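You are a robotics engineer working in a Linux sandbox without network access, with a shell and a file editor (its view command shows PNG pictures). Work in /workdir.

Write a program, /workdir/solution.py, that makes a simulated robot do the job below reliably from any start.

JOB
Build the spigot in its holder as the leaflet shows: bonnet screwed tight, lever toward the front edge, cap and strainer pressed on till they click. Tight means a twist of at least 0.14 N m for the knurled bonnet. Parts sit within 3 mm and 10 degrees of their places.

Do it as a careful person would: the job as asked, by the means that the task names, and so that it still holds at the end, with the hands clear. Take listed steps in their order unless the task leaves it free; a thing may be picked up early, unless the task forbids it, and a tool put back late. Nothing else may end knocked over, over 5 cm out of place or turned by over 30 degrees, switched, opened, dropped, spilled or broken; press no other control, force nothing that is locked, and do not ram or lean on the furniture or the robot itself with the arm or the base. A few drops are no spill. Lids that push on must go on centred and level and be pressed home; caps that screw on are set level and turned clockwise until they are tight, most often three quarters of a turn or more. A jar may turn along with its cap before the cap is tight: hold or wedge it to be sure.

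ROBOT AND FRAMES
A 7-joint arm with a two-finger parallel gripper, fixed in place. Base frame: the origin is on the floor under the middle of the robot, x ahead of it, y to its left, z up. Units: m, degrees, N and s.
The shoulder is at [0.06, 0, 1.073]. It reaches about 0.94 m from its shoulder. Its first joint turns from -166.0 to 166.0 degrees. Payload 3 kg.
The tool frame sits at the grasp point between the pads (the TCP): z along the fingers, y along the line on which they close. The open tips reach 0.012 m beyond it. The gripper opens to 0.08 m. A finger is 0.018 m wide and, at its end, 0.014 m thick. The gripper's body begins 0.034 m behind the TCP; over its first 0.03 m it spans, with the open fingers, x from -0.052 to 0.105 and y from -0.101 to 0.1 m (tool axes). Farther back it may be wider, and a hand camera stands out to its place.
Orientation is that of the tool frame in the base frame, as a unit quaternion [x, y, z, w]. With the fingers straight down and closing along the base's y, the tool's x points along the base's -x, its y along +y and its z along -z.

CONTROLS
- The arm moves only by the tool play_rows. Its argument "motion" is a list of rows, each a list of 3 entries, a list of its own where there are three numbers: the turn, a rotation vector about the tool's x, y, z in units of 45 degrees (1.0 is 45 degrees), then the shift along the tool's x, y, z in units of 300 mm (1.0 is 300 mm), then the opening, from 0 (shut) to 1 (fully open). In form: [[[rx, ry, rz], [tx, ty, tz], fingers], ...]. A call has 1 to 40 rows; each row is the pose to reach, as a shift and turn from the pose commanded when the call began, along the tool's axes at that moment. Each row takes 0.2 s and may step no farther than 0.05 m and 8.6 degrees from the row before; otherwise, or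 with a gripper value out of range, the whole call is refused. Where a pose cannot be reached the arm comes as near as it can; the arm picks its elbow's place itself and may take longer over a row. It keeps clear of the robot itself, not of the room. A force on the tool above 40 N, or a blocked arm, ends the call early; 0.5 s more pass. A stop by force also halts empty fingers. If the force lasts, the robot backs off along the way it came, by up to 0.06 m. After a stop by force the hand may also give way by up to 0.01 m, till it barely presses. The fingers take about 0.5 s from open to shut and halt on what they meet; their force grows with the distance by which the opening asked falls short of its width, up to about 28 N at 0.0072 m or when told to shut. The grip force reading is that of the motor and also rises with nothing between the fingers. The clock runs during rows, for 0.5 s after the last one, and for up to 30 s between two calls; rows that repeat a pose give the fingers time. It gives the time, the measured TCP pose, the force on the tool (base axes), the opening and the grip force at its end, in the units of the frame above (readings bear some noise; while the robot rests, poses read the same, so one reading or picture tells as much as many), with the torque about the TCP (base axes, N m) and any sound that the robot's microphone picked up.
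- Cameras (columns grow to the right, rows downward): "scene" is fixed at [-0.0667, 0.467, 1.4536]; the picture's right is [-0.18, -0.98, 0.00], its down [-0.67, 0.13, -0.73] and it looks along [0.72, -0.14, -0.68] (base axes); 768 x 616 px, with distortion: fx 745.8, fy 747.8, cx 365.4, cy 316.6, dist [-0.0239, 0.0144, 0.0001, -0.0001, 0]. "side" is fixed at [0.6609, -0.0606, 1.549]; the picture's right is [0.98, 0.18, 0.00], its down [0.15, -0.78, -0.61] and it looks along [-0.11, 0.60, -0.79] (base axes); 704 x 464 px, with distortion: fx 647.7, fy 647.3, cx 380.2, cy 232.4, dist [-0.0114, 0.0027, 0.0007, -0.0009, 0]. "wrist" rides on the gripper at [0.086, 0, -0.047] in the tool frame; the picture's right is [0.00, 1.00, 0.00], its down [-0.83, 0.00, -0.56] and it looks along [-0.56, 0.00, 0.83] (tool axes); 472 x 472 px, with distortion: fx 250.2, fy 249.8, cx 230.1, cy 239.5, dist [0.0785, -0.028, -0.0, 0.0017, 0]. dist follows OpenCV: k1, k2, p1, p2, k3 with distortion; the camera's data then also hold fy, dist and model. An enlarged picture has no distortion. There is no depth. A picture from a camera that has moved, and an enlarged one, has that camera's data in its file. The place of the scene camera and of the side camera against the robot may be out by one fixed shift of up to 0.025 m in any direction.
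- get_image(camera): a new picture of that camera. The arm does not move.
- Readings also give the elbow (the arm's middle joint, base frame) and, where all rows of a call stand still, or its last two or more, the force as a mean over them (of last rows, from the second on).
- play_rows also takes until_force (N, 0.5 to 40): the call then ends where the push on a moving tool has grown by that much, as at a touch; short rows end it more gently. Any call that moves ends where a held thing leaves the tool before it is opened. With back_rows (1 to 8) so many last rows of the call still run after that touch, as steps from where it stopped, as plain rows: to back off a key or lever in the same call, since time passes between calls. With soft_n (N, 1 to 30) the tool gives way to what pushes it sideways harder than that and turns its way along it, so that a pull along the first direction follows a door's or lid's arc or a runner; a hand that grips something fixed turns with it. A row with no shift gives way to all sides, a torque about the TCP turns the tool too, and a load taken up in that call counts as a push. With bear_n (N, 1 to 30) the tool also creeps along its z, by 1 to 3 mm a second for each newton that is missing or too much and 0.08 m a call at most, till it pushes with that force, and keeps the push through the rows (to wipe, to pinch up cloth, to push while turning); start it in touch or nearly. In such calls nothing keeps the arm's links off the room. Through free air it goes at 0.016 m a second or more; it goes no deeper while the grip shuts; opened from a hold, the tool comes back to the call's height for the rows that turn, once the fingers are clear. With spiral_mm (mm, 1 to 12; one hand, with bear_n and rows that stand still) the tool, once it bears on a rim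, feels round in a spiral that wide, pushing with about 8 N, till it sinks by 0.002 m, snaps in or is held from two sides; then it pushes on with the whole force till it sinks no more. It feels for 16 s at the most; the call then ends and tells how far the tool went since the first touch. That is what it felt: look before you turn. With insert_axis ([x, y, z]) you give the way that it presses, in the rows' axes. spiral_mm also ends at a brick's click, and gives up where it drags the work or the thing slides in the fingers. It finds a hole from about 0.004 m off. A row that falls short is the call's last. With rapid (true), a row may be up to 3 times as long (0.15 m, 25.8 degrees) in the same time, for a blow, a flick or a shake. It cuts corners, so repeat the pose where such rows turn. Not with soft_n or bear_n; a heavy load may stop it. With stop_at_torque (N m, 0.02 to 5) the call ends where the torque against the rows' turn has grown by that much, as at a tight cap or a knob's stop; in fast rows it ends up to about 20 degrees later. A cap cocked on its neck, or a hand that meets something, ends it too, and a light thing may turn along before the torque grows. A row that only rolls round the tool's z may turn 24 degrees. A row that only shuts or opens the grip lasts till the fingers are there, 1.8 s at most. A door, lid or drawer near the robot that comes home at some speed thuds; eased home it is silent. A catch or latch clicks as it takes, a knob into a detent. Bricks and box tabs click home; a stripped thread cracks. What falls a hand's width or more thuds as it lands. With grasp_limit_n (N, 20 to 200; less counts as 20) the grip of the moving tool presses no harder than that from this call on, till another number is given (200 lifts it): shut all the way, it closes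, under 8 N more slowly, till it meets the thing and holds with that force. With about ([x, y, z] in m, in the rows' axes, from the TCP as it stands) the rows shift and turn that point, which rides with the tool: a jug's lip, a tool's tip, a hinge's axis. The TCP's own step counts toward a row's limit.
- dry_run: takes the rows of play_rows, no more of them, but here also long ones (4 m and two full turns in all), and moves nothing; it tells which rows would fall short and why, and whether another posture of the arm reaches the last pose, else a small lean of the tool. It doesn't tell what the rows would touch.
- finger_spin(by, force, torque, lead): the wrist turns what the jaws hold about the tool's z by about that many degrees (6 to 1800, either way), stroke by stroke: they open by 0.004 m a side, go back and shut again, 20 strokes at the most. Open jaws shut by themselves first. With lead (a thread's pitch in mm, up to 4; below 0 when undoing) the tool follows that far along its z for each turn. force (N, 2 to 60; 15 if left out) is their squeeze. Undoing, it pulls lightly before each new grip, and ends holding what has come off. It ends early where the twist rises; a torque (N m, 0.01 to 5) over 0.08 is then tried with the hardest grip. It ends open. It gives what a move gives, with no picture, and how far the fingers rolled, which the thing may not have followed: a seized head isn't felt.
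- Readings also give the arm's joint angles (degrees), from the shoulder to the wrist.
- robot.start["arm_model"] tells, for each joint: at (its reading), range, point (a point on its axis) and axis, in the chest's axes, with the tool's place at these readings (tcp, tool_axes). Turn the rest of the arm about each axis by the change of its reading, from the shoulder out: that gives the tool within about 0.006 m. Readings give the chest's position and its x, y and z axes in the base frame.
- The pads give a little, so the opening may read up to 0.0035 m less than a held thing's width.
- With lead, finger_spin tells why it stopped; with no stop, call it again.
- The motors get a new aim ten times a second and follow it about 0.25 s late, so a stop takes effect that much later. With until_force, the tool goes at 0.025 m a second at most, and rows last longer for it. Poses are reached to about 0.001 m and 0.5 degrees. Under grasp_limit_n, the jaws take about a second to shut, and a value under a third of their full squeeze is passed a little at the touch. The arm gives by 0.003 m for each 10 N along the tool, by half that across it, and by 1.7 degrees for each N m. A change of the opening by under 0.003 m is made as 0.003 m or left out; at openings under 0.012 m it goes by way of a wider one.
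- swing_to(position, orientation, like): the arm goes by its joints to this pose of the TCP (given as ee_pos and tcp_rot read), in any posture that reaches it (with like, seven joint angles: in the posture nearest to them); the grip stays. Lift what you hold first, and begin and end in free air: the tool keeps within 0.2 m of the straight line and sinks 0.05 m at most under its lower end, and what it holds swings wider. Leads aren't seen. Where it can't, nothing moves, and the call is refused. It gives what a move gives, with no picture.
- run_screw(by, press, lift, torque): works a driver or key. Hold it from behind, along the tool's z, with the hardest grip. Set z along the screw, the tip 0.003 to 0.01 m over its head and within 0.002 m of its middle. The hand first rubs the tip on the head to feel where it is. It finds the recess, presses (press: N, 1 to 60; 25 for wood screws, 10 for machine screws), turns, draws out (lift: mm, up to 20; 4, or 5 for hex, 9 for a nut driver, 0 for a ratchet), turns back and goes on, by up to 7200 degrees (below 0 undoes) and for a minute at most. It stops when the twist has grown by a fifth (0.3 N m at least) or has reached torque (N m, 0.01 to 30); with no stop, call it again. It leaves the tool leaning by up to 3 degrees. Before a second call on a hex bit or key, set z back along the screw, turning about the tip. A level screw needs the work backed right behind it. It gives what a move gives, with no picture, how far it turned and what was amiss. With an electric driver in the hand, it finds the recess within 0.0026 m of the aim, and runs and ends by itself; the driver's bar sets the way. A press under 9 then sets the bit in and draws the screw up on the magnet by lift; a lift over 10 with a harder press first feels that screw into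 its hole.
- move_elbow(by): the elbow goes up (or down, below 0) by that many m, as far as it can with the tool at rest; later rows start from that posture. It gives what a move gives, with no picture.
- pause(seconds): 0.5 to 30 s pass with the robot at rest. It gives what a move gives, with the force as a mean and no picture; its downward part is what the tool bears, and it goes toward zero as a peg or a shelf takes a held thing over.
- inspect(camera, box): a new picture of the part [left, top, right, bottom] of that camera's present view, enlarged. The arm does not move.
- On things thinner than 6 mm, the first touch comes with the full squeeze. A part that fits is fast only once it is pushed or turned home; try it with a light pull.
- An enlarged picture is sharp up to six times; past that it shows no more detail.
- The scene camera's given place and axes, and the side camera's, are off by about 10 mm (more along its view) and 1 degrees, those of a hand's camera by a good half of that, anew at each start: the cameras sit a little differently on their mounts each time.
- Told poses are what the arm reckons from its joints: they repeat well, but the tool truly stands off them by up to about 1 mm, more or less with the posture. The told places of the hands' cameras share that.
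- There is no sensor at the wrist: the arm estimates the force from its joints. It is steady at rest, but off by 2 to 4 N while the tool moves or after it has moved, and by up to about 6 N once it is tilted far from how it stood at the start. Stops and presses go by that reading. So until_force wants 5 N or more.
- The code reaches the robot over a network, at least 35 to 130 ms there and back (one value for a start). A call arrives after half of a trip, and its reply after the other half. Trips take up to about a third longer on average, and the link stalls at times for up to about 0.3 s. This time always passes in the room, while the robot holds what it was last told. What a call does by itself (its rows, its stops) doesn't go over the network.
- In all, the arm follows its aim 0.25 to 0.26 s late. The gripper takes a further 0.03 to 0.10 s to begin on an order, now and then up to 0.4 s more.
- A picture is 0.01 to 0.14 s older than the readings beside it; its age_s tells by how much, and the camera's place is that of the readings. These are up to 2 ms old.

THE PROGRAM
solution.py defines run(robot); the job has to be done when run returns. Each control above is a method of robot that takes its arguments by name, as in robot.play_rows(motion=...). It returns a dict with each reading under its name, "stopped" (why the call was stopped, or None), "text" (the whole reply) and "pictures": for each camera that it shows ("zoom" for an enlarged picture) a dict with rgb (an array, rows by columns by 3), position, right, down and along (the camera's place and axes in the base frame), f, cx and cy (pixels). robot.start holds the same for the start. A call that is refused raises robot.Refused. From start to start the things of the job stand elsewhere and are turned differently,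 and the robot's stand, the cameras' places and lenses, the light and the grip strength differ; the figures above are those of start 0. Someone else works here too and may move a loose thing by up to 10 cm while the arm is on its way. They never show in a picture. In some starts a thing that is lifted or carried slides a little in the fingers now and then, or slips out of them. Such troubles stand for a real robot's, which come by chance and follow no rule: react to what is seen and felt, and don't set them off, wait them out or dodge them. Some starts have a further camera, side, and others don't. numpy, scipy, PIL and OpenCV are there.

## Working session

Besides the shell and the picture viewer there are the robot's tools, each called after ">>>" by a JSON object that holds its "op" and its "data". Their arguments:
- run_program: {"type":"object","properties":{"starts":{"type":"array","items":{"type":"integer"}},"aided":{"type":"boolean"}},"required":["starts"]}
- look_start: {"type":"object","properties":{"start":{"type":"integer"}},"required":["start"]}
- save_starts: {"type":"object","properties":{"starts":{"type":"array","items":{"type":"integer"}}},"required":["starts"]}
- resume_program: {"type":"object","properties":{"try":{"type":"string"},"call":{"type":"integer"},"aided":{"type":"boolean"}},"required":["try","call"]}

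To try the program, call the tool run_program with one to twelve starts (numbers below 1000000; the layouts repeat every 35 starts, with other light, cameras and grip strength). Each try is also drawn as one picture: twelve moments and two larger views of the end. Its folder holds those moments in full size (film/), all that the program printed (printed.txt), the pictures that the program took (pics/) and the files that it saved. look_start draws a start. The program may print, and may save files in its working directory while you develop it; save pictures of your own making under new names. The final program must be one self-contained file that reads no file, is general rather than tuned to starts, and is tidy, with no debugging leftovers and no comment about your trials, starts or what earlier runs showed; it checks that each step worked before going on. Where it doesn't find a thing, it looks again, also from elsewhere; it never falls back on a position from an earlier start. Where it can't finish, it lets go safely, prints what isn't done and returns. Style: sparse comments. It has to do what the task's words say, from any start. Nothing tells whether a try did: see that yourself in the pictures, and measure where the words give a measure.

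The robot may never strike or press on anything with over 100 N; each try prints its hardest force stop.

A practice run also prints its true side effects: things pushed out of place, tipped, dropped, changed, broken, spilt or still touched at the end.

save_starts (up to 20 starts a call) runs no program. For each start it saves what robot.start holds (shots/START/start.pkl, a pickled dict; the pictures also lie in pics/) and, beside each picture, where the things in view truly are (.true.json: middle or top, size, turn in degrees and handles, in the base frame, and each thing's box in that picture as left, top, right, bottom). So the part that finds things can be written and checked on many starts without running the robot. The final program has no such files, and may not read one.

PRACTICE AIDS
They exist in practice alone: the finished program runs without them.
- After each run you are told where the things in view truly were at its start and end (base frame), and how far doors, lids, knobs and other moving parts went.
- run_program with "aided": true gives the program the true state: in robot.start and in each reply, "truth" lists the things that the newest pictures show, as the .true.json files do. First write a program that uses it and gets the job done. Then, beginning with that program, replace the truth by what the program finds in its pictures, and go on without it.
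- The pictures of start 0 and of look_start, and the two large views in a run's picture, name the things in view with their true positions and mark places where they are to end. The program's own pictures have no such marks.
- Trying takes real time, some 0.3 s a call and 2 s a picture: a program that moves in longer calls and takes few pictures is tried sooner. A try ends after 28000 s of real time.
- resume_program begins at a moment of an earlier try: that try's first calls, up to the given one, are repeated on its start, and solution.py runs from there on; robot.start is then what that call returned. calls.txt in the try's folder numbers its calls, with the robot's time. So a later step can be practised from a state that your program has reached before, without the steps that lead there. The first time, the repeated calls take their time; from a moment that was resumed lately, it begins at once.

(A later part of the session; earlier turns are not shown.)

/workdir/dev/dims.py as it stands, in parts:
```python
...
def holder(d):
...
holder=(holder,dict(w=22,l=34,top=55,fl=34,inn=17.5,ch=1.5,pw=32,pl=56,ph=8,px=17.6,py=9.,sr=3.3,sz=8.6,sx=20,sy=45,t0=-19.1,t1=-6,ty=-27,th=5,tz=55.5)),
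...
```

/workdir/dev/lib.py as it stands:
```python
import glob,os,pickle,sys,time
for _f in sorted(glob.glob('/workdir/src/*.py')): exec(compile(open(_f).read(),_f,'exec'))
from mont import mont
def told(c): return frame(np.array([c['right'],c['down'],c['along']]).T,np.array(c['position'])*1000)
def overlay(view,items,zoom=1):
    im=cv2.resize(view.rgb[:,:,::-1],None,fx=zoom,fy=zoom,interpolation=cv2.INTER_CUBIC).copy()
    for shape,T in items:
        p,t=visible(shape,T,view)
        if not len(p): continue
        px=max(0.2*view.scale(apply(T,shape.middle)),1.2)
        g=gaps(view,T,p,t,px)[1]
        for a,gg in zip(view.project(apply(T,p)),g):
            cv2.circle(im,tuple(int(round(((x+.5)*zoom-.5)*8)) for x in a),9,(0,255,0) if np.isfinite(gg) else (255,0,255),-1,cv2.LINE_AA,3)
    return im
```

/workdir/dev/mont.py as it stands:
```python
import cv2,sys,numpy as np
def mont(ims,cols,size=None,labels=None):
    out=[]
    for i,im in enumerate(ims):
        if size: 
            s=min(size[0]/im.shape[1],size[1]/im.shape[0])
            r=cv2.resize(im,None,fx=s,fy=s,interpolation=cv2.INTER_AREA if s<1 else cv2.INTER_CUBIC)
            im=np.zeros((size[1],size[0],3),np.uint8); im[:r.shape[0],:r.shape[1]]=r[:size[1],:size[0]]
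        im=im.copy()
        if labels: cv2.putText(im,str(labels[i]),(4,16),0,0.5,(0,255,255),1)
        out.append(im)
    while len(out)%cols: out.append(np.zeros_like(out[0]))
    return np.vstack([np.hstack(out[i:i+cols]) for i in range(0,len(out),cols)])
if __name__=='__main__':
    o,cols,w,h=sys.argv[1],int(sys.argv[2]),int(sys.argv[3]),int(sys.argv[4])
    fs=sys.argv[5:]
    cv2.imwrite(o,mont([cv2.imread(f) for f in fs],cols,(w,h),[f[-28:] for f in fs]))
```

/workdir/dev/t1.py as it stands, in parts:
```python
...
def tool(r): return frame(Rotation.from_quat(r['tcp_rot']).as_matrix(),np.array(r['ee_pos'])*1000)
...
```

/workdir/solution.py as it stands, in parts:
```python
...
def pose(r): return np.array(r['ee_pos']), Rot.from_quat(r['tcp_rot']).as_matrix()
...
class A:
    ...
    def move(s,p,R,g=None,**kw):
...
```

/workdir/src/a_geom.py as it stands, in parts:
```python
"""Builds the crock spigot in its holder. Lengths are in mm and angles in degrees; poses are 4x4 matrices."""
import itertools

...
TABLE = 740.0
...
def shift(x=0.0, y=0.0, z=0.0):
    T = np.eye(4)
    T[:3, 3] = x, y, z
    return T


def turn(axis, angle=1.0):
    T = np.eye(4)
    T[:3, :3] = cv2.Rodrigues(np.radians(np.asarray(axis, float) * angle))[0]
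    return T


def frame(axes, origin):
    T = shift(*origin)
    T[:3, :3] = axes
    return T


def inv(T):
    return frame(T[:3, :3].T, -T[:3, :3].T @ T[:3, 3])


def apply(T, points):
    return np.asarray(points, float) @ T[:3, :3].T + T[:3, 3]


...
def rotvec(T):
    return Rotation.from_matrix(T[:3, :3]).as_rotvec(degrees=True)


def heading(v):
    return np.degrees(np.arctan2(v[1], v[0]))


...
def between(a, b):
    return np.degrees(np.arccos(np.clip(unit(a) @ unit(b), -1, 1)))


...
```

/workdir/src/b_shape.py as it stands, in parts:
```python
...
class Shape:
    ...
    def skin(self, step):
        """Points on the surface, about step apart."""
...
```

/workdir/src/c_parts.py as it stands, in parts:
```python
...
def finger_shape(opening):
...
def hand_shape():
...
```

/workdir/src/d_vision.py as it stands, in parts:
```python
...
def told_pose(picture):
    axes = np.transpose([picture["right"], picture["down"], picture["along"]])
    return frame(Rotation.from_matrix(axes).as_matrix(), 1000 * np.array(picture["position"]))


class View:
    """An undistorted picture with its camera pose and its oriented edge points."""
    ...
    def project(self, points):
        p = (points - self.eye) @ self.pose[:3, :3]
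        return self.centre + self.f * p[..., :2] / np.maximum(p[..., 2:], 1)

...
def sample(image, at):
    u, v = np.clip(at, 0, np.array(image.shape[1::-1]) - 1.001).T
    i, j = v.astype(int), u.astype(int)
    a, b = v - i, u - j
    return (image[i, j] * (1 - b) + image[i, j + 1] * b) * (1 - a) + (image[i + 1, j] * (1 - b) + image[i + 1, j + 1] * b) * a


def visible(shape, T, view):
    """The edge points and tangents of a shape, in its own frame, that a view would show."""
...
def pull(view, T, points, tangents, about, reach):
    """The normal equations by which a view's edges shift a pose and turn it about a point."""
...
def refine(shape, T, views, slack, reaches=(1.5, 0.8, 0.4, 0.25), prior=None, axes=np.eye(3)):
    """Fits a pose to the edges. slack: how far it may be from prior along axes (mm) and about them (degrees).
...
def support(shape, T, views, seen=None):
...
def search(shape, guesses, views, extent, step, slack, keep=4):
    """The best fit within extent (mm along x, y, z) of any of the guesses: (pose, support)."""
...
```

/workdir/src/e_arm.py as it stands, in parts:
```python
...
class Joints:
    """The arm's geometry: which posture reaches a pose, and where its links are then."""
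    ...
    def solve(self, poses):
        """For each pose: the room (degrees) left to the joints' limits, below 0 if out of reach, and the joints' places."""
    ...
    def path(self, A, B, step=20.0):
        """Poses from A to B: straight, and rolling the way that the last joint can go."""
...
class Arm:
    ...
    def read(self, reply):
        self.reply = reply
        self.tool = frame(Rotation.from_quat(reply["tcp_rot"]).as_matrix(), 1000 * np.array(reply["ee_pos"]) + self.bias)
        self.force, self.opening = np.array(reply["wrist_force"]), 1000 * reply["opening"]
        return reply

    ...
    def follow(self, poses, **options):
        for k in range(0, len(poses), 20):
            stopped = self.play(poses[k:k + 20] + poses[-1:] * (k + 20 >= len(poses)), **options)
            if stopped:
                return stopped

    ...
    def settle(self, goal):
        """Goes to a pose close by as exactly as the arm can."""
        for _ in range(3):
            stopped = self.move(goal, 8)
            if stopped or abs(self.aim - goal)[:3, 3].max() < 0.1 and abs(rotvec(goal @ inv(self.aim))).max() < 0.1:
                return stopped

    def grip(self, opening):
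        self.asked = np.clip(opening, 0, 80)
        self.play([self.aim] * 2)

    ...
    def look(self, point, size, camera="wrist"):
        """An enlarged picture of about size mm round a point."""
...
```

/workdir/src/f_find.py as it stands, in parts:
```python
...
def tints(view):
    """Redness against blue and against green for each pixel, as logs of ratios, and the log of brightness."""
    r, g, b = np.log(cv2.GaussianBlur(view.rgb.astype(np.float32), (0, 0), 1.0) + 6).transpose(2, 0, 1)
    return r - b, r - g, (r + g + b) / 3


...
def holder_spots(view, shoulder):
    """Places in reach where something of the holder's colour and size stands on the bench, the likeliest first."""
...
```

```bash
cd /workdir; cat >> src/f_find.py <<'E'


def calibrate(sightings, holder):
    """The wrist camera's error on its mount and the holder's pose that suit all sightings, a list of (view, pose)."""
    shape, terms = SHAPES["holder"], []
    for view, T in sightings:
        about = apply(T, shape.middle)
        stiffness = pull(view, T, *visible(shape, T, view), about, 0.25)[0]
        weight = np.linalg.cholesky(np.linalg.inv(np.linalg.inv(stiffness + 1e-3 * np.eye(6)) + 0.005 * np.eye(6))).T
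        terms.append((view.tool @ MOUNT, inv(view.pose) @ T, weight))

    def poses(v):
        return shift(*v[:3]) @ turn(v[3:6]), shift(v[6], v[7], TABLE + v[8]) @ turn(v[9:]) @ turn(Z, heading(holder[:3, 0]))

    def residuals(v):
        error, H = poses(v)
        out = [v[:3] / 6, v[3:6] / 0.6, v[8:11] / (0.7, 0.1, 0.1)]
        for told, relative, weight in terms:
            T = told @ error @ relative
            out.append(weight @ np.r_[apply(T, shape.middle) - apply(H, shape.middle), rotvec(T @ inv(H))])
        return np.concatenate(out)

    fit = least_squares(residuals, np.r_[np.zeros(6), holder[:2, 3], np.zeros(4)], loss="soft_l1", f_scale=2)
    return *poses(fit.x), fit.fun[9:]


def arrow_first(view, holder):
    """The holder's pose, or its half turn: the one that has the blue arrow where the picture shows it."""
    patch = (np.random.default_rng(0).dirichlet((3, 3, 3), 20) @ np.array(ARROW))
    warmth = tints(view)[0]
    return min((holder, holder @ turn(Z, 180)), key=lambda T: sample(warmth, view.project(apply(T, patch))).mean())
E
cat > src/g_room.py <<'E'


# ---------------------------------------------------------------- keeping clear

HAND = hand_shape().skin(10)
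FINGERS = finger_shape(0.2).skin(3.5)


class Room:
    """What stands where, and how near the robot comes to it."""

    def __init__(self, joints):
        self.joints, self.level = joints, TABLE
        self.poses, self.shapes = {}, dict(SHAPES)

    def gap(self, poses, opening, load=None, ignore=()):
        """The least gap (mm) between the robot with its load, points in the tool's frame, and the room."""
        slack, joints = self.joints.solve(poses)
        if slack.min() < 3:
            return -np.inf
        poses = np.array(poses)
        own = [HAND, FINGERS + np.sign(FINGERS) * Y * opening / 2] + ([] if load is None else [load])
        points = np.vstack(own) @ poses[:, :3, :3].transpose(0, 2, 1) + poses[:, None, :3, 3]
        flange = poses[:, :3, 3] - 207 * poses[:, :3, 2]
        links = [k * joints[:, 3] + (1 - k) * joints[:, 4] for k in (0, 0.15, 0.3, 0.45, 0.6)] + [(joints[:, 4] + flange) / 2]
        radii = np.r_[np.full(len(HAND), 3.0), np.zeros(points.shape[1] - len(HAND)), np.full(len(links), 68.0)]
        points, radii = np.hstack([points, np.stack(links, 1)]).reshape(-1, 3), np.tile(radii, len(poses))
        least = min(30, (points[:, 2] - radii).min() - self.level) if "bench" not in ignore else 30
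        for name, T in self.poses.items():
            shape = self.shapes[name]
            near = np.linalg.norm(points - apply(T, shape.middle), axis=1) - radii < shape.radius + max(least, 0)
            if name not in ignore and near.any():
                least = min(least, (shape.distance(apply(inv(T), points[near])) - radii[near]).min())
        return least

    def route(self, A, B, opening, load=None):
        """The lowest way from A to B that goes up, across and down with room to spare, or None."""
        need = min(self.gap([A], opening, load), self.gap([B], opening, load), 8) - 1.5
        for height in min(A[2, 3], B[2, 3]) + np.array([0, 15, 30, 50, 70, 90, 120, 160, 210, 280]):
            up, over = (shift(z=max(height - T[2, 3], 0)) @ T for T in (A, B))
            across = [up] + self.joints.path(up, over, 15)
            upright = self.joints.path(A, up, 15) + self.joints.path(over, B, 15)
            if self.gap(across, opening, load) > 12 and self.gap(upright, opening, load) > need:
                legs = [self.joints.path(a, b, 30) for a, b in ((A, up), (up, over), (over, B)) if not np.allclose(a, b)]
                return [T for leg in legs for T in leg + leg[-1:]][:-1] or [B]
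        return None
E
cat > src/h_job.py <<'E'


# ---------------------------------------------------------------- the job

class Unfinished(Exception):
    pass


class Bench:
    """Looks the bench over and keeps track of what is where."""

    def __init__(self, robot):
        self.arm = Arm(robot)
        self.room = Room(self.arm.joints)
        self.poses = self.room.poses
        self.load = None

    def aimed(self, point, distance, roll, tilt):
        """The tool pose whose camera looks at a point from a distance, with the last joint near roll."""
        T = turn(Z, heading(point - self.arm.joints.shoulder) - roll) @ DOWN @ turn(Y, tilt)
        camera = T @ MOUNT
        return shift(*(point - distance * camera[:3, 2] - camera[:3, 3])) @ T

    def go(self, goal):
        """Travels to a pose. False if there is no clear way or the arm doesn't get there."""
        way = self.room.route(self.arm.aim, goal, self.arm.opening, self.load)
        if way is None or self.arm.follow(way):
            return False
        return np.linalg.norm(self.arm.tool[:3, 3] - goal[:3, 3]) < 4 and np.linalg.norm(rotvec(goal @ inv(self.arm.tool))) < 2

    def fly(self, goal):
        """Travels above everything on the bench, for as long as that isn't known."""
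        rise = shift(z=max(TABLE + 310 - self.arm.aim[2, 3], 0)) @ self.arm.aim
        self.arm.follow(self.arm.joints.path(self.arm.aim, rise, 40) + self.arm.joints.path(rise, goal, 40))

    def vantage_points(self):
        """Where the holder seems to be in the fixed cameras' pictures, and then all round the robot."""
        shoulder = self.arm.joints.shoulder
        for camera, picture in self.arm.robot.start["pictures"].items():
            if camera != "wrist":
                yield from holder_spots(View(picture, told_pose(picture)), shoulder)[:2]
        for bearing in (0, 45, 90, -45, -90):
            yield apply(turn(Z, bearing), 600 * X) + (shoulder[0], shoulder[1], TABLE)

    def find_holder(self):
        shape = SHAPES["holder"]
        for point in self.vantage_points():
            self.fly(self.aimed(point, 410, -150, 34))
            overview = self.arm.look(point, 2000)
            for spot in holder_spots(overview, self.arm.joints.shoulder)[:2]:
                view = self.arm.look(spot + 30 * Z, 190)
                guesses = [shift(*spot) @ turn(Z, yaw) for yaw in range(0, 180, 10)]
                T, score = search(shape, guesses, [view], (30, 30, 0), 3, (30, 30, 10, 1, 1, 20))
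                note("holder", T, score)
                if score > 0.55:
                    self.poses["holder"] = arrow_first(view, T)
                    return overview, view
        raise Unfinished("the holder was not found")

    def learn_camera(self, first):
        """Views of the holder from several sides tell how the wrist camera sits on its mount."""
        shape, sightings = SHAPES["holder"], [(first, self.poses["holder"])]
        for roll, tilt, distance in (-150, 30, 210), (-85, 10, 190), (0, -8, 190), (70, 12, 190), (-20, 20, 230), (-120, 0, 230):
            middle = apply(self.poses["holder"], shape.middle)
            if not self.go(self.aimed(middle, distance, roll, tilt)):
                continue
            view = self.arm.look(middle, 135)
            T, score = search(shape, [self.poses["holder"]], [view], (12, 12, 6), 2, (10, 10, 10, 2, 2, 2), keep=2)
            if score > 0.55:
                sightings.append((view, T))
                self.arm.eye_error, self.poses["holder"], misfit = calibrate(sightings, self.poses["holder"])
                note("calibration", self.arm.eye_error, score, self.poses["holder"], misfit.std())
            if len(sightings) > 4 and misfit.std() < 2:
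                self.room.level = self.poses["holder"][2, 3]
                return
        raise Unfinished("the wrist camera could not be matched to the holder")
E
cat > dev/hook.py <<'E'


# ---- development hooks
import pickle as _pk, time as _time, os as _os
_LOG = []
_T0 = _time.time()
def _fmt(a):
    if isinstance(a, np.ndarray) and a.shape == (4, 4):
        r = rotvec(a)
        if np.linalg.norm(r) < 12: return "[%.2f %.2f %.2f | %.2f %.2f %.2f]" % (*a[:3, 3], *r)
        return "[%.2f %.2f %.2f | z %.3f %.3f %.3f yaw %.1f]" % (*a[:3, 3], *a[:3, 2], heading(a[:3, 0]))
    if isinstance(a, np.ndarray): return str(a.round(2).tolist())
    if isinstance(a, float): return "%.2f" % a
    return str(a)
def note(*a):
    print("%4.0f p%d" % (_time.time() - _T0, len(_LOG)), *[_fmt(x) for x in a], flush=True)
_picture = Arm.picture
def _logged(self, camera, box):
    v = _picture(self, camera, box)
    _LOG.append(dict(png=cv2.imencode('.png', v.rgb)[1], f=v.f, centre=v.centre, pose=v.pose, tool=getattr(v, 'tool', None), opening=self.opening,
                     truth=self.reply.get('truth'), joints=self.reply['joint angles'], t=self.reply['time_s']))
    return v
Arm.picture = _logged
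def _save(**more):
    _pk.dump(dict(views=_LOG, **more), open('log.pkl', 'wb'))
E
cat > dev/run_collect.py <<'E'


def run(robot):
    b = Bench(robot)
    try:
        overview, first = b.find_holder()
        b.learn_camera(first)
        H = b.poses['holder']
        for x in (-110, 110):
            p = apply(H, (x, -40, 0))
            b.fly(b.aimed(p, 400, -150, 34))
            b.arm.look(p, 2000)
            for u in (60, 235, 410):
                for v in (60, 235):
                    b.arm.picture('wrist', np.clip([u - 100, v - 60, u + 100, v + 140], 0, 471) if u == 235 else [u - 60 if u < 200 else 271, v - 60, 200 if u < 200 else 471, v + 140])
    finally:
        _save(poses=b.poses, he=b.arm.eye_error)
E
cat > dev/build.sh <<'E'
#!/bin/sh
cd /workdir
cat src/*.py dev/hook.py $1 > solution.py && python3 -c "import ast;ast.parse(open('solution.py').read())" && wc -l solution.py
E
chmod +x dev/build.sh; dev/build.sh dev/run_collect.py
```

```text
907 solution.py
```

>>> {"op": "run_program", "data": {"starts": [0,4], "aided": true}}

```text
start 0: the program ran to its end; ended at 33 s after 29 calls; force stops 0; side effects: none; picture: runs/009_start0/film.png
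truly, at the start (base frame, m): spigot body middle [0.444, 0.559, 0.758], turned 1.0 degrees; valve liner middle [0.666, 0.426, 0.755], turned 46.0 degrees; valve core middle [0.471, 0.409, 0.773], turned 50.0 degrees; stem seal middle [0.716, 0.389, 0.755], turned -30.0 degrees; spigot lever middle [0.52, 0.323, 0.746], turned -6.0 degrees; shank gasket middle [0.688, 0.341, 0.762], turned -120.0 degrees; knurled bonnet middle [0.524, 0.61, 0.75], turned -38.0 degrees; stem cap middle [0.528, 0.395, 0.748], turned -14.0 degrees; mesh strainer middle [0.663, 0.289, 0.757], turned 136.0 degrees
truly, at the end (base frame, m): spigot body middle [0.444, 0.559, 0.758], turned 1.0 degrees; valve liner middle [0.666, 0.426, 0.755], turned 46.0 degrees; valve core middle [0.471, 0.409, 0.773], turned 50.0 degrees; stem seal middle [0.716, 0.389, 0.755], turned -30.0 degrees; spigot lever middle [0.52, 0.323, 0.746], turned -6.0 degrees; shank gasket middle [0.688, 0.341, 0.762], turned -120.0 degrees; knurled bonnet middle [0.524, 0.61, 0.75], turned -38.0 degrees; stem cap middle [0.528, 0.395, 0.748], turned -14.0 degrees; mesh strainer middle [0.663, 0.289, 0.757], turned 136.0 degrees; parts rest middle [0.688, 0.34, 0.748], turned -30.0 degrees; spigot leaflet middle [0.768, 0.691, 0.873], turned -31.0 degrees
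   4 p2 holder [596.82 473.84 743.38 | z 0.000 -0.003 1.000 yaw 136.1] 0.59
   5 p3 calibration [0.69 -2.06 4.32 | -0.14 0.48 0.04] 0.80 [598.33 470.47 740.08 | z 0.000 -0.001 1.000 yaw -44.7] 0.89
   7 p4 calibration [-2.74 2.27 5.17 | -0.14 0.52 0.01] 0.85 [593.42 472.83 740.17 | z 0.001 -0.001 1.000 yaw -44.8] 1.07
   9 p5 calibration [-3.26 2.35 6.01 | -0.07 0.55 -0.20] 0.83 [593.69 473.28 739.65 | z -0.000 -0.002 1.000 yaw -44.6] 1.13
  11 p6 calibration [-3.14 2.60 5.91 | -0.04 0.52 -0.20] 0.88 [593.61 473.32 739.88 | z -0.000 -0.002 1.000 yaw -44.6] 1.09

start 4: the program ran to its end; ended at 32 s after 29 calls; force stops 0; side effects: none; picture: runs/009_start4/film.png
truly, at the start (base frame, m): spigot body middle [0.597, 0.11, 0.758], turned 135.0 degrees; valve liner middle [0.656, 0.196, 0.755], turned -154.0 degrees; valve core middle [0.698, 0.318, 0.773], turned -46.0 degrees; stem seal middle [0.94, 0.046, 0.755], turned -54.0 degrees; spigot lever middle [0.75, -0.047, 0.746], turned 36.0 degrees; shank gasket middle [0.896, 0.013, 0.762], turned -144.0 degrees; knurled bonnet middle [0.701, 0.233, 0.75], turned -36.0 degrees; stem cap middle [0.746, -0.137, 0.748], turned -35.0 degrees; mesh strainer middle [0.853, -0.024, 0.757], turned 113.0 degrees
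truly, at the end (base frame, m): spigot body middle [0.597, 0.11, 0.758], turned 135.0 degrees; valve liner middle [0.656, 0.196, 0.755], turned -154.0 degrees; valve core middle [0.698, 0.318, 0.773], turned -46.0 degrees; stem seal middle [0.94, 0.046, 0.755], turned -54.0 degrees; spigot lever middle [0.75, -0.047, 0.746], turned 36.0 degrees; shank gasket middle [0.896, 0.013, 0.762], turned -144.0 degrees; knurled bonnet middle [0.701, 0.233, 0.75], turned -36.0 degrees; stem cap middle [0.746, -0.137, 0.748], turned -35.0 degrees; mesh strainer middle [0.853, -0.024, 0.757], turned 113.0 degrees; parts rest middle [0.895, 0.013, 0.748], turned -54.0 degrees
   4 p2 holder [771.71 84.25 741.78 | z 0.001 0.001 1.000 yaw 135.4] 0.71
   5 p3 calibration [-0.54 -2.48 2.11 | -0.26 -0.18 0.42] 0.81 [772.98 86.06 740.06 | z 0.000 -0.000 1.000 yaw -45.0] 0.35
   7 p4 calibration [1.02 -1.89 2.55 | -0.32 -0.19 0.34] 0.92 [771.61 84.96 740.04 | z 0.001 -0.000 1.000 yaw -44.9] 0.46
   8 p5 calibration [0.61 -2.15 4.06 | -0.32 -0.21 0.36] 0.79 [772.02 85.37 738.44 | z -0.000 0.000 1.000 yaw -44.9] 0.57
  10 p6 calibration [0.74 -1.84 3.62 | -0.29 -0.22 0.39] 0.84 [771.85 85.40 738.95 | z -0.000 0.000 1.000 yaw -45.0] 0.65
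```

```bash
cd /workdir; cat > dev/sv.py <<'E'
import sys,pickle,cv2
sys.path.insert(0,'/workdir/dev')
from mont import mont
L=pickle.load(open(sys.argv[1]+'/log.pkl','rb'))['views']
idx=[]
for t in sys.argv[2].split(','):
    if ':' in t:
        a,b=t.split(':'); idx+=list(range(len(L)))[slice(int(a) if a else None,int(b) if b else None)]
    else: idx.append(int(t)%len(L))
cols=int(sys.argv[3]) if len(sys.argv)>3 else 4; sz=int(sys.argv[4]) if len(sys.argv)>4 else 472
cv2.imwrite('/workdir/v/m1.png',mont([cv2.imdecode(L[i]['png'],1)[:,:,::-1] for i in idx],cols,(sz,sz),[str(i) for i in idx]))
E
python3 dev/sv.py runs/009_start0 0:12 4 472
```

```text
(no output)
```

View /workdir/v/m1.png

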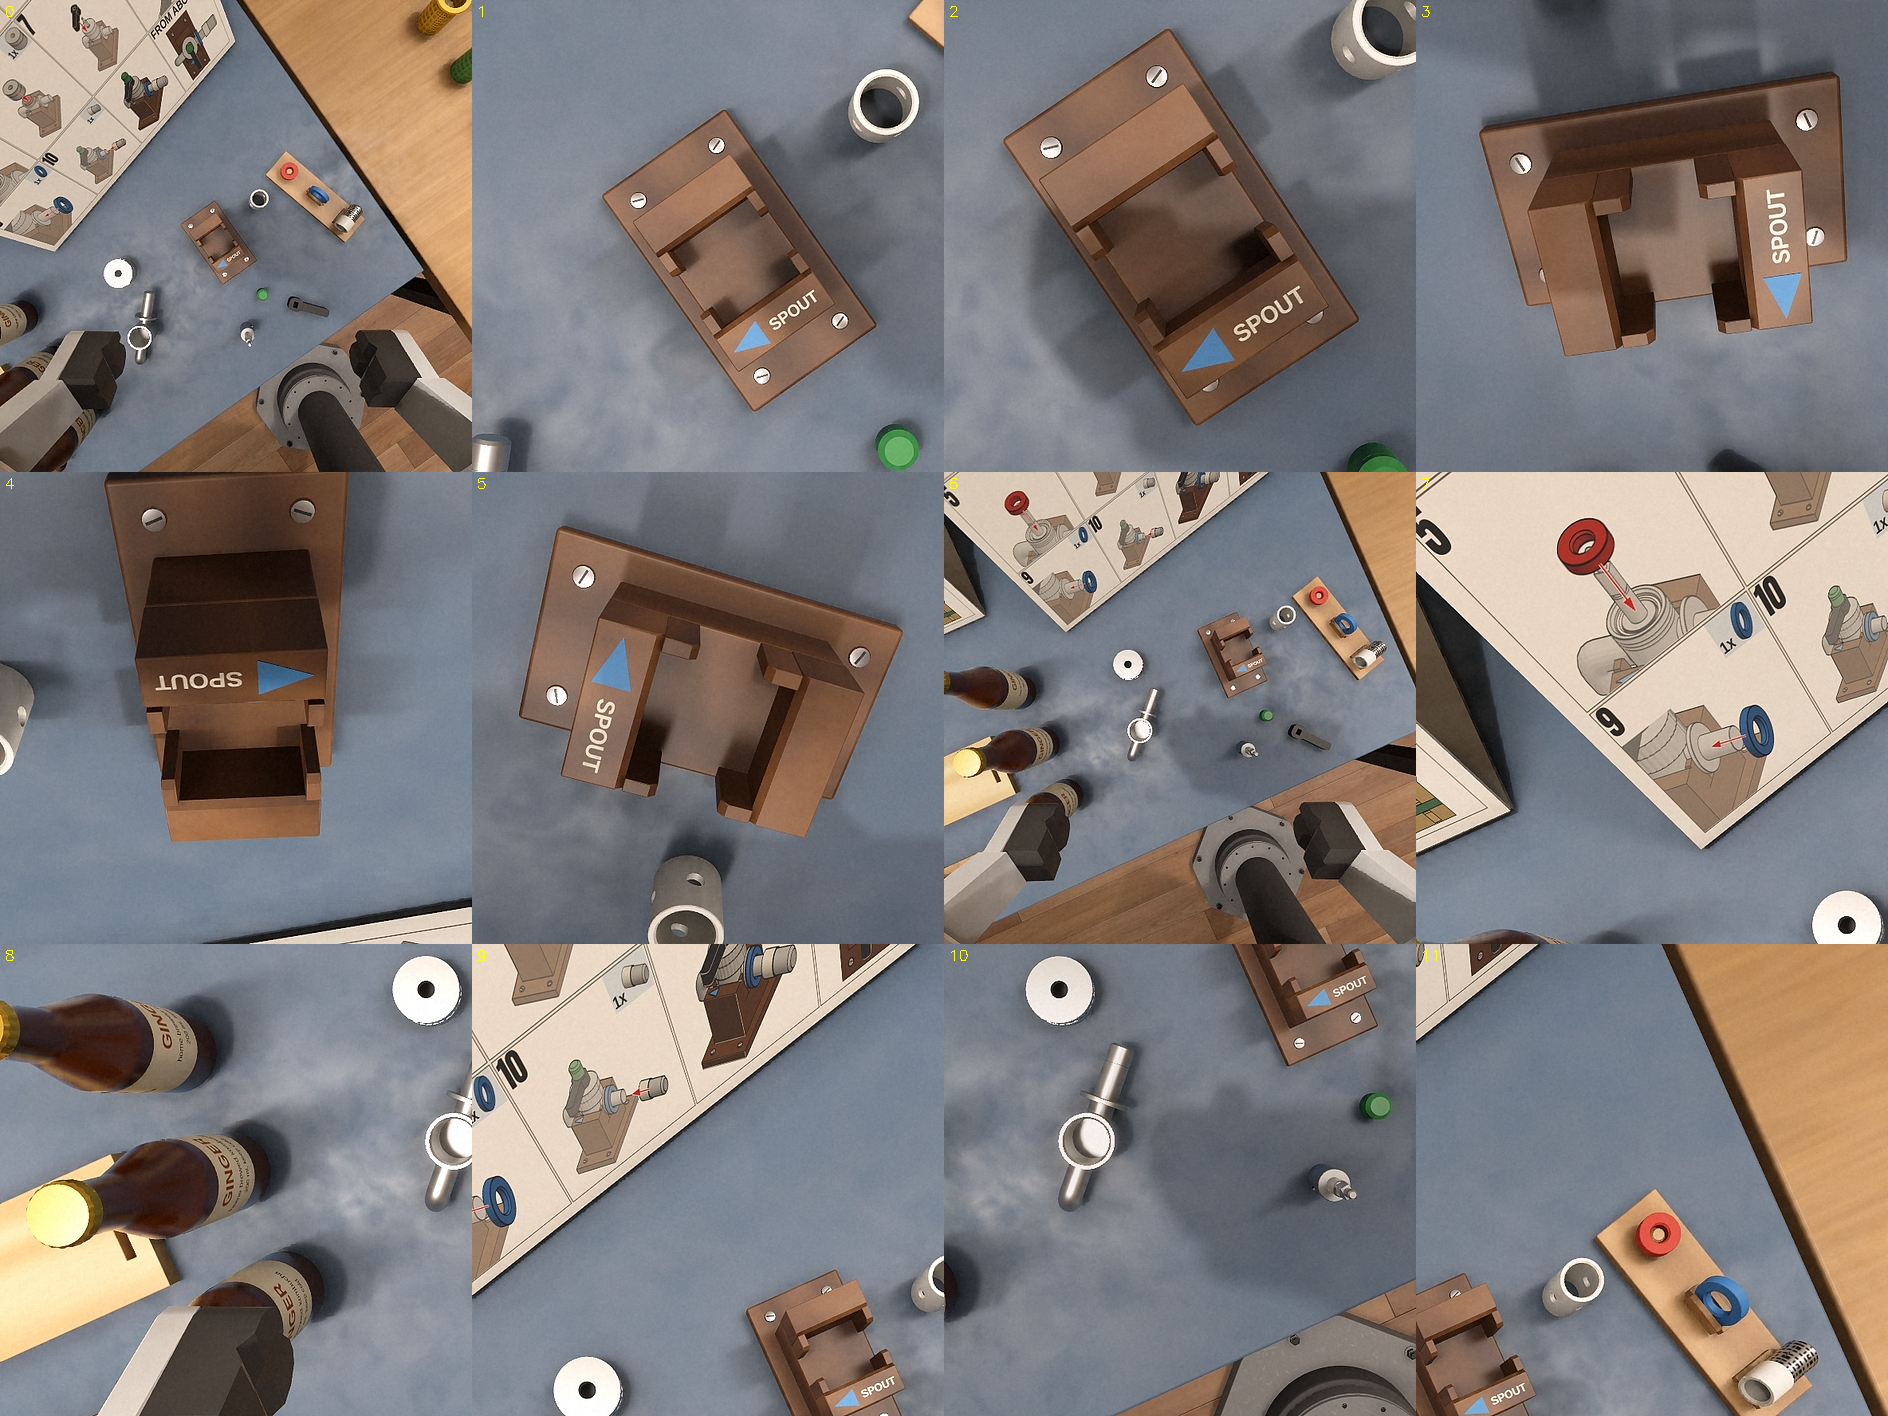

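```bash
cd /workdir; cat > src/i_plan.py <<'E'


# ---------------------------------------------------------------- grasps

class Part(NamedTuple):
    """How a part is held and where it goes. It goes in along its own -z."""
    width: float            # between the pads
    floor: float            # the fingers keep above this height on it
    base: str               # what it goes into or onto
    seat: np.ndarray        # its pose in the base's frame
    depth: float            # from meeting the base to its seat
    period: int             # the turn about its z that leaves it alike; 0 for any
    drop: float = 0.0       # it is let go this far short of its seat
    turns: tuple = tuple(range(0, 360, 15))
    tilts: tuple = (0, 10, 20, 30, 38, 45, 52, -10)


SIDEWAYS = tuple(k * a for a in (90, 80, 70, 60, 50, 100, 110, 120) for k in (1, -1))
PARTS = dict(
    body=Part(34.1, 23.2, "holder", shift(z=FLOOR), 22, 360, turns=(0, 15, -15, 180, 165, 195)),
    liner=Part(26.0, 21.0, "body", shift(z=2.5), 33, 90, drop=13.2),
    core=Part(10.0, 34.6, "body", shift(z=2.5), 33, 180),
    seal=Part(25.7, -3.0, "core", shift(z=32.3), 36, 0, drop=5.0),
    bonnet=Part(42.0, 7.0, "body", shift(z=30), 39, 0),
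    lever=Part(19.9, 1.6, "core", shift(z=44.4), 22, 360, turns=(90, 270)),
    cap=Part(17.0, 2.0, "core", shift(z=56.5), 10, 0),
    gasket=Part(31.8, -2.4, "body", SHANK @ shift(z=30.1), 35, 0, tilts=SIDEWAYS),
    strainer=Part(23.0, 0.5, "body", SHANK @ shift(z=47), 15, 0, tilts=SIDEWAYS))
PAD = 3.3
BACK = shift(z=-45)


def grasp(part, azimuth, tilt):
    """The tool's pose in a part's frame."""
    reach = 8.7 * abs(np.cos(np.radians(tilt))) + 9 * abs(np.sin(np.radians(tilt)))
    return turn(Z, azimuth) @ shift(z=part.floor + reach) @ DOWN @ turn(Y, tilt) @ shift(z=-PAD)


class Planner:
    """Chooses how to hold a part, so that the hand has room both where it lies and where it goes."""

    def __init__(self, room):
        self.room = room

    def costs(self, poses):
        """How awkward each tool pose is for the arm."""
        slack = self.room.joints.solve(poses)[0]
        lean = np.array([between(-Z, T[:3, 2]) for T in poses])
        roll = np.array([self.room.joints.roll(T) for T in poses])
        cost = (lean / 20) ** 1.5 + ((roll + 30) / 110) ** 2 + np.maximum(25 - slack, 0) / 7
        return np.where((slack > 4) & (lean < 65), cost, np.inf)

    def pick_cost(self, name, T):
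        way = [T @ shift(z=-d) for d in (0, 12, 25, 45)] + [shift(z=20) @ T]
        opening = PARTS[name].width + 12
        if self.room.gap(way, opening) < 0.8:
            return np.inf
        return max(10 - self.room.gap(way, opening, ignore=(name, "bench", "rest")), 0) / 2

    def place_cost(self, name, T, axis):
        part = PARTS[name]
        way = [shift(*d * axis) @ T for d in np.linspace(0, part.depth - part.drop + 8, 4)]
        if min(self.room.gap(way, part.width, ignore=(name,)),
               self.room.gap([T @ shift(z=-d) for d in (0, 10, 25, 45)], part.width + 8, ignore=(name,))) < 0.4:
            return np.inf
        return max(8 - self.room.gap(way, part.width + 8, ignore=(name, "holder", "body", "bonnet", "lever", "gasket", "liner")), 0) / 2

    def plan(self, name, goal, barred=()):
        """The best pair of the part's pose (or one that looks alike) and a grasp on it, or None."""
        part, lying = PARTS[name], self.room.poses[name]
        starts = [lying, lying @ turn(X, 180)] if name in ("seal", "gasket") else [lying]
        holds = [(T, a, t) for T in starts for a in part.turns for t in part.tilts]
        picks = self.costs([T @ grasp(part, a, t) for T, a, t in holds])
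        ends = [(a, t) for a in range(0, 360, 15) for t in part.tilts]
        places = dict(zip(ends, self.costs([goal @ grasp(part, a, t) for a, t in ends])))
        pairs = [(picks[k] + places[b, t], k, (b, t)) for k, (_, a, t) in enumerate(holds) for b in range(0, 360, 15)
                 if (b - a) % (part.period or 1) == 0]
        best, least, extra = None, np.inf, {}
        for cost, k, end in sorted(pairs):
            if cost >= least:
                break
            T, G = holds[k][0], grasp(part, *holds[k][1:])
            if any(np.allclose(T @ G, other, atol=0.1) for other in barred):
                continue
            if k not in extra:
                extra[k] = self.pick_cost(name, T @ G)
            if end not in extra and extra[k] < np.inf:
                extra[end] = self.place_cost(name, goal @ grasp(part, *end), goal[:3, 2])
            if cost + extra[k] + extra.get(end, 0) < least:
                best, least = (T, G), cost + extra[k] + extra[end]
        return best

    def deliver(self, name, goal, held):
        """The best of the poses alike to goal for a part that is held so, or None."""
        goals = [goal @ turn(Z, a) for a in range(0, 360, PARTS[name].period or 10)]
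        costs = self.costs([T @ inv(held) for T in goals])
        best, least = None, np.inf
        for k in np.argsort(costs):
            if costs[k] < least:
                cost = costs[k] + self.place_cost(name, goals[k] @ inv(held), goal[:3, 2])
                if cost < least:
                    best, least = goals[k], cost
        return best
E
sed -i 's/^import itertools$/from typing import NamedTuple/' src/a_geom.py
cat > dev/truth.py <<'E'


def truth_poses(things, level=TABLE):
    T = {}
    rest = [t for t in things if t['name'] == 'parts rest']
    for t in things:
        n = t['name'].split()[1]; c = np.array(t['centre']) * 1000; R = turn(Z, t['yaw'])
        if n in ('body', 'liner', 'core', 'bonnet', 'cap') : T[n] = shift(c[0], c[1], level) @ R
        if t['name'] == 'parts rest': T['rest'] = shift(c[0], c[1], level) @ R
        if n == 'lever': T[n] = shift(c[0], c[1], level) @ R @ shift(y=21)
        if n == 'seal': T[n] = shift(*c) @ R
        if n == 'gasket': T[n] = shift(*c) @ R @ turn(Z, 90) @ ALONG_X
        if n == 'strainer': T[n] = shift(*c) @ R @ turn(Z, 180 + 13.5) @ turn(Y, 93) @ shift(z=-20)
    return T
def show_truth(arm, *names):
    for t in arm.reply.get('truth') or []:
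        if any(n in t['name'] for n in names): note('   truth', t['name'], t['centre'], t['yaw'], t['tilt'], t.get('foot_top_z'))
E
cat > dev/t7.py <<'E'
exec(open('dev/lib.py').read()); exec(open('dev/truth.py').read())
import json
HP={0:(594,473,-45),4:(772,85,-45),22:(765,-25,-45),14:(255,705,0),32:(495,612,0),8:(545,518,0),3:(445,615,0)}
for s,(x,y,a) in HP.items():
    things={}
    for f in glob.glob(f'shots/{s}/pics/*.true.json'):
        for t in json.load(open(f))['things']: things[t['name']]=t
    d=pickle.load(open(f'shots/{s}/start.pkl','rb'))
    room=Room(Joints(d)); room.poses.update(truth_poses(list(things.values()))); room.poses['holder']=shift(x,y,740)@turn(Z,a)
    room.poses['rest']=shift(*room.poses['gasket'][:2,3],740)@turn(Z,heading(room.poses['gasket'][:3,2]))
    pl=Planner(room); out=[]
    for n,p in PARTS.items():
        t=time.time(); goal=room.poses[p.base]@p.seat; r=pl.plan(n,goal@shift(z=p.drop))
        if r is None: out.append(f'{n} NONE')
        else:
            T=r[0]@r[1]; g=pl.deliver(n,goal@shift(z=p.drop),inv(r[1]))@r[1]
            out.append(f'{n} {between(-Z,T[:3,2]):.0f}/{room.joints.roll(T):.0f}>{between(-Z,g[:3,2]):.0f}/{room.joints.roll(g):.0f} ({time.time()-t:.1f}s)')
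        room.poses[n]=goal
    print(s,' | '.join(out))
E
python3 dev/t7.py
```

```text
0 body 0/-110>0/-78 (0.2s) | liner 0/19>0/-63 (0.4s) | core NONE | seal NONE | bonnet NONE | lever NONE | cap NONE | gasket NONE | strainer NONE
4 body 0/-123>0/52 (0.2s) | liner 0/-8>0/-38 (0.2s) | core NONE | seal NONE | bonnet NONE | lever NONE | cap NONE | gasket NONE | strainer NONE
22 body 0/-70>0/-122 (0.2s) | liner 0/-56>0/-17 (0.2s) | core NONE | seal NONE | bonnet NONE | lever NONE | cap NONE | gasket NONE | strainer NONE
14 body 10/-83>10/-88 (0.3s) | liner 0/-9>0/-45 (0.2s) | core NONE | seal NONE | bonnet NONE | lever NONE | cap NONE | gasket NONE | strainer NONE
32 body 0/-26>0/40 (0.2s) | liner 0/-28>0/-35 (0.2s) | core NONE | seal NONE | bonnet NONE | lever NONE | cap NONE | gasket NONE | strainer NONE
8 body 0/-48>0/-118 (0.2s) | liner 0/-45>0/-13 (0.2s) | core NONE | seal NONE | bonnet NONE | lever NONE | cap NONE | gasket NONE | strainer NONE
3 body 0/-91>0/43 (0.2s) | liner 0/-61>0/-17 (0.3s) | core NONE | seal NONE | bonnet NONE | lever NONE | cap NONE | gasket NONE | strainer NONE
```

```bash
cd /workdir; cat > dev/t8.py <<'E'
exec(open('dev/t7.py').read().split('for s,(x,y,a)')[0])
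s=0;x,y,a=HP[0]
things={t['name']:t for f in glob.glob(f'shots/{s}/pics/*.true.json') for t in json.load(open(f))['things']}
d=pickle.load(open(f'shots/{s}/start.pkl','rb'))
room=Room(Joints(d)); room.poses.update(truth_poses(list(things.values()))); room.poses['holder']=shift(x,y,740)@turn(Z,a)
pl=Planner(room)
for n in ('body','liner'): room.poses[n]=room.poses[PARTS[n].base]@PARTS[n].seat
for n in ('core','bonnet'):
  for az in (0,90,180,270):
    G=grasp(PARTS[n],az,0); goal=room.poses['body']@PARTS[n].seat
    print(n,az,pl.pick_cost(n,room.poses[n]@G),pl.place_cost(n,goal@G,Z),room.gap([goal@G],PARTS[n].width,ignore=(n,)),room.gap([room.poses[n]@G],PARTS[n].width+12))
print(FINGERS.min(0),FINGERS.max(0),HAND.min(0),HAND.max(0))
E
python3 dev/t8.py
```

```text
core 0 inf 0.0 1.5500000000000256 -5.0
core 90 inf 0.0 1.5500000000000256 -5.0
core 180 inf 0.0 1.5500000000000256 -5.0
core 270 inf 0.0 1.5500000000000256 -5.0
bonnet 0 inf 0.0 4.3999999999999435 -3.4700000000000673
bonnet 90 inf 0.0 3.6499999999999986 -3.4700000000001134
bonnet 180 inf 0.0 4.3999999999999435 -3.4700000000000673
bonnet 270 inf 0.0 3.6499999999999986 -3.4700000000001134
[-10.5 -27.1 -40. ] [10.5 27.1 12. ] [ -53. -102. -290.] [114. 102. -34.]
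```

```bash
cd /workdir; sed -i 's/^FINGERS = finger_shape(0.2).skin(3.5)/FINGERS = finger_shape(20).skin(3.5)/; s/np.sign(FINGERS) \* Y \* opening \/ 2/np.sign(FINGERS) * Y * (opening - 20) \/ 2/' src/g_room.py; python3 dev/t7.py
```

```text
0 body 0/-110>0/-78 (0.2s) | liner 0/19>0/-63 (0.3s) | core 0/10>0/-78 (0.2s) | seal 0/-59>0/-33 (1.2s) | bonnet 0/-29>0/-33 (0.2s) | lever NONE | cap 10/-139>10/-8 (2.1s) | gasket 20/-116>20/78 (1.7s) | strainer 23/-129>20/-104 (1.2s)
4 body 0/-123>0/52 (0.2s) | liner 0/-8>0/-38 (0.2s) | core 0/-18>0/-38 (0.2s) | seal NONE | bonnet 0/-34>0/-28 (0.2s) | lever NONE | cap 0/-36>0/-38 (0.3s) | gasket 30/-118>41/31 (1.1s) | strainer NONE
22 body 0/-70>0/-122 (0.2s) | liner 0/-56>0/-17 (0.2s) | core 0/-71>0/-2 (0.2s) | seal NONE | bonnet 0/-32>0/-32 (0.2s) | lever NONE | cap 0/-36>0/-42 (0.6s) | gasket 20/-130>28/30 (0.7s) | strainer NONE
14 body 10/-83>10/-88 (0.3s) | liner 0/-9>0/-45 (0.2s) | core 0/-42>0/-15 (0.2s) | seal 30/-165>30/-63 (1.1s) | bonnet 0/-36>0/-30 (0.2s) | lever NONE | cap 0/-27>0/-20 (0.5s) | gasket 10/-121>22/65 (1.9s) | strainer 13/-129>14/-114 (1.2s)
32 body 0/-26>0/40 (0.2s) | liner 0/-28>0/-35 (0.2s) | core 0/-24>0/-35 (0.2s) | seal 30/-178>30/-73 (0.9s) | bonnet 20/-179>20/-66 (0.2s) | lever NONE | cap 0/-27>0/-35 (0.2s) | gasket NONE | strainer NONE
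8 body 0/-48>0/-118 (0.2s) | liner 0/-45>0/-13 (0.2s) | core 0/-12>0/-43 (0.2s) | seal 20/-181>20/-26 (1.3s) | bonnet 0/-54>0/-28 (0.2s) | lever NONE | cap 0/-54>0/-38 (0.5s) | gasket 20/-135>28/34 (1.5s) | strainer NONE
3 body 0/-91>0/43 (0.2s) | liner 0/-61>0/-17 (0.2s) | core 30/-165>30/-131 (0.2s) | seal 20/-183>20/-43 (0.8s) | bonnet 0/9>0/-32 (0.3s) | lever NONE | cap 0/-25>0/-32 (0.2s) | gasket NONE | strainer 23/-117>22/-133 (1.0s)
```

```bash
cd /workdir; sed -i 's/"body", shift(z=30), 39, 0)/"body", shift(z=26.5), 42, 0)/' src/i_plan.py
cat > dev/run_phys.py <<'E'


class Phys(Bench):
    def sight(self, name, T, size=None):
        shape = SHAPES[name]
        view = self.arm.look(apply(T, shape.middle), size or min(2 * shape.radius + 14, 110))
        view.screens = [(finger_shape(self.arm.opening), view.tool, 0.3)]
        view.screens += [(self.room.shapes[n], P, -0.1) for n, P in self.poses.items() if n != name and np.linalg.norm(P[:3, 3] - T[:3, 3]) < 130]
        return view

    def best_turn(self, name, T, views, slack):
        period = PARTS[name].period
        if name in ('liner', 'core'):
            T = max((T @ turn(Z, a) for a in range(0, period, 6)), key=lambda P: support(SHAPES[name], P, views))
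        return refine(SHAPES[name], T, views, slack, (0.5, 0.25))

    def pick(self, name):
        arm, part, shape = self.arm, PARTS[name], SHAPES[name]
        goal = self.poses[part.base] @ part.seat @ shift(z=part.drop)
        T, G = self.planner.plan(name, goal)
        self.poses[name] = T
        arm.asked = part.width + 12
        note('go', self.go(T @ G @ BACK), 'G', G)
        view = self.sight(name, T)
        slack = (5, 5, 1, 4, 4, 4) if name in ('seal', 'gasket', 'strainer') else (5, 5, 0.2, 0, 0, 5 if part.period else 0)
        T, score = search(shape, [T], [view], (6, 6, 0), 1.5, slack)
        T, score = self.best_turn(name, T, [view], slack)
        note(name, 'lies', T, score, 'vs truth', inv(self.poses[name]) @ T)
        self.poses[name] = T
        arm.move(T @ G @ shift(z=-15)); note('down', arm.move(T @ G, 5, until_force=10), arm.force)
        arm.settle(T @ G)
        v2 = self.sight(name, T)
        T2, score = refine(shape, T, [view, v2], (1, 1, 1, 2, 2, 2 if part.period else 0), axes=T[:3, :3])
        note('second look', inv(T) @ T2, score, 'tool off', inv(T @ G) @ arm.tool)
        self.poses[name] = T = T2
        held = inv(arm.tool) @ T
        arm.grip(0)
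        note('grip', arm.opening, arm.reply['grasp_force'], arm.force, 'expected', held)
        del self.poses[name]
        self.held = held
        self.in_hand(name)
        arm.move(shift(z=25) @ arm.aim, 10)
        self.load = apply(self.held, shape.skin(3))
        self.in_hand(name)

    def in_hand(self, name):
        shape, arm = SHAPES[name], self.arm
        view = self.sight(name, arm.tool @ self.held)
        T0 = view.tool @ self.held
        T, score = refine(shape, T0, [view], (2, 2, 2, 4, 4, 4 if PARTS[name].period else 0), (2.5, 1.5, 0.8, 0.4, 0.25), axes=T0[:3, :3])
        old, self.held = self.held, inv(view.tool) @ T
        note('in hand', self.held, score, 'change (tool axes)', self.held[:3, 3] - old[:3, 3], rotvec(self.held @ inv(old)), 'open', arm.opening)

    def place(self, name, over=0.0, force=10, release=True):
        arm, part, shape = self.arm, PARTS[name], SHAPES[name]
        base = self.poses[part.base]
        goal = self.planner.deliver(name, base @ part.seat @ shift(z=part.drop), self.held)
        seat = inv(base) @ goal
        above = shift(z=part.depth - part.drop + 6)
        note('go', self.go(goal @ above @ inv(self.held)))
        self.load = None
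        self.in_hand(name)
        self.poses[name] = arm.tool @ self.held
        view = self.sight(part.base, base)
        B, score = refine(SHAPES[part.base], base, [view], (0.7, 0.7, 0.3, 0, 0, 0))
        note('base', inv(base) @ B, score)
        goal = B @ seat
        arm.settle(goal @ shift(z=part.depth - part.drop + 3) @ inv(self.held))
        note('before', inv(goal) @ arm.tool @ self.held, arm.force)
        stopped = arm.move(goal @ shift(z=-over) @ inv(self.held), 2.5, until_force=force)
        note('after', inv(goal) @ arm.tool @ self.held, arm.force, stopped, [l for l in arm.reply['text'].split('\n') if 'sound' in l or 'hear' in l])
        self.in_hand(name)
        self.poses[name] = arm.tool @ self.held
        if release: self.release(name)

    def release(self, name):
        arm, part, shape = self.arm, PARTS[name], SHAPES[name]
        arm.grip(part.width + 8)
        note('released', arm.force, [l for l in arm.reply['text'].split('\n') if 'sound' in l or 'hear' in l])
        arm.move(arm.aim @ BACK, 12)
        T = self.poses[name] @ shift(z=-part.drop)
        view = self.sight(name, T)
        T, score = refine(shape, T, [view], (0.5, 0.5, 4, 1, 1, 3 if part.period else 0), (3, 1.5, 0.8, 0.4, 0.25), axes=T[:3, :3])
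        note(name, 'in holder', inv(self.poses['holder']) @ T, score)
        show_truth(arm, name)
        self.poses[name] = T

    def dump(self, tag):
        _pk.dump(dict(poses=self.poses, he=self.arm.eye_error, level=self.room.level, held=getattr(self, 'held', None), asked=self.arm.asked), open(f'state_{tag}.pkl', 'wb'))
        note('STATE', tag, 'time', self.arm.reply['time_s'])

    def restore(self, path):
        d = _pk.load(open(path, 'rb'))
        self.poses.update(d['poses']); self.arm.eye_error = d['he']; self.room.level = d['level']; self.held = d['held']; self.arm.asked = d['asked']
E
cat > dev/r1.py <<'E'


def run(robot):
    b = Phys(robot); b.planner = Planner(b.room)
    try:
        b.find_holder()
        b.arm.eye_error = shift(-2.806,3.327,6.221)@turn([0.2441,0.3599,0.1631]); b.room.level = 739.55
        b.poses['holder'] = shift(593.8,473.2,739.55)@turn(Z,-44.94)
        b.poses.update(truth_poses(b.arm.reply['truth'], b.room.level))
        for name, over in ('body', 2), ('liner', 0), ('core', 2), ('seal', 0):
            b.pick(name); b.place(name, over); b.dump(name)
    finally:
        _save()
E
cat > dev/build.sh <<'E'
#!/bin/sh
cd /workdir
cat src/*.py dev/hook.py "$@" > solution.py && python3 -c "import ast;ast.parse(open('solution.py').read())" && wc -l solution.py
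E
dev/build.sh dev/truth.py dev/run_phys.py dev/r1.py
```

```text
1117 solution.py
```

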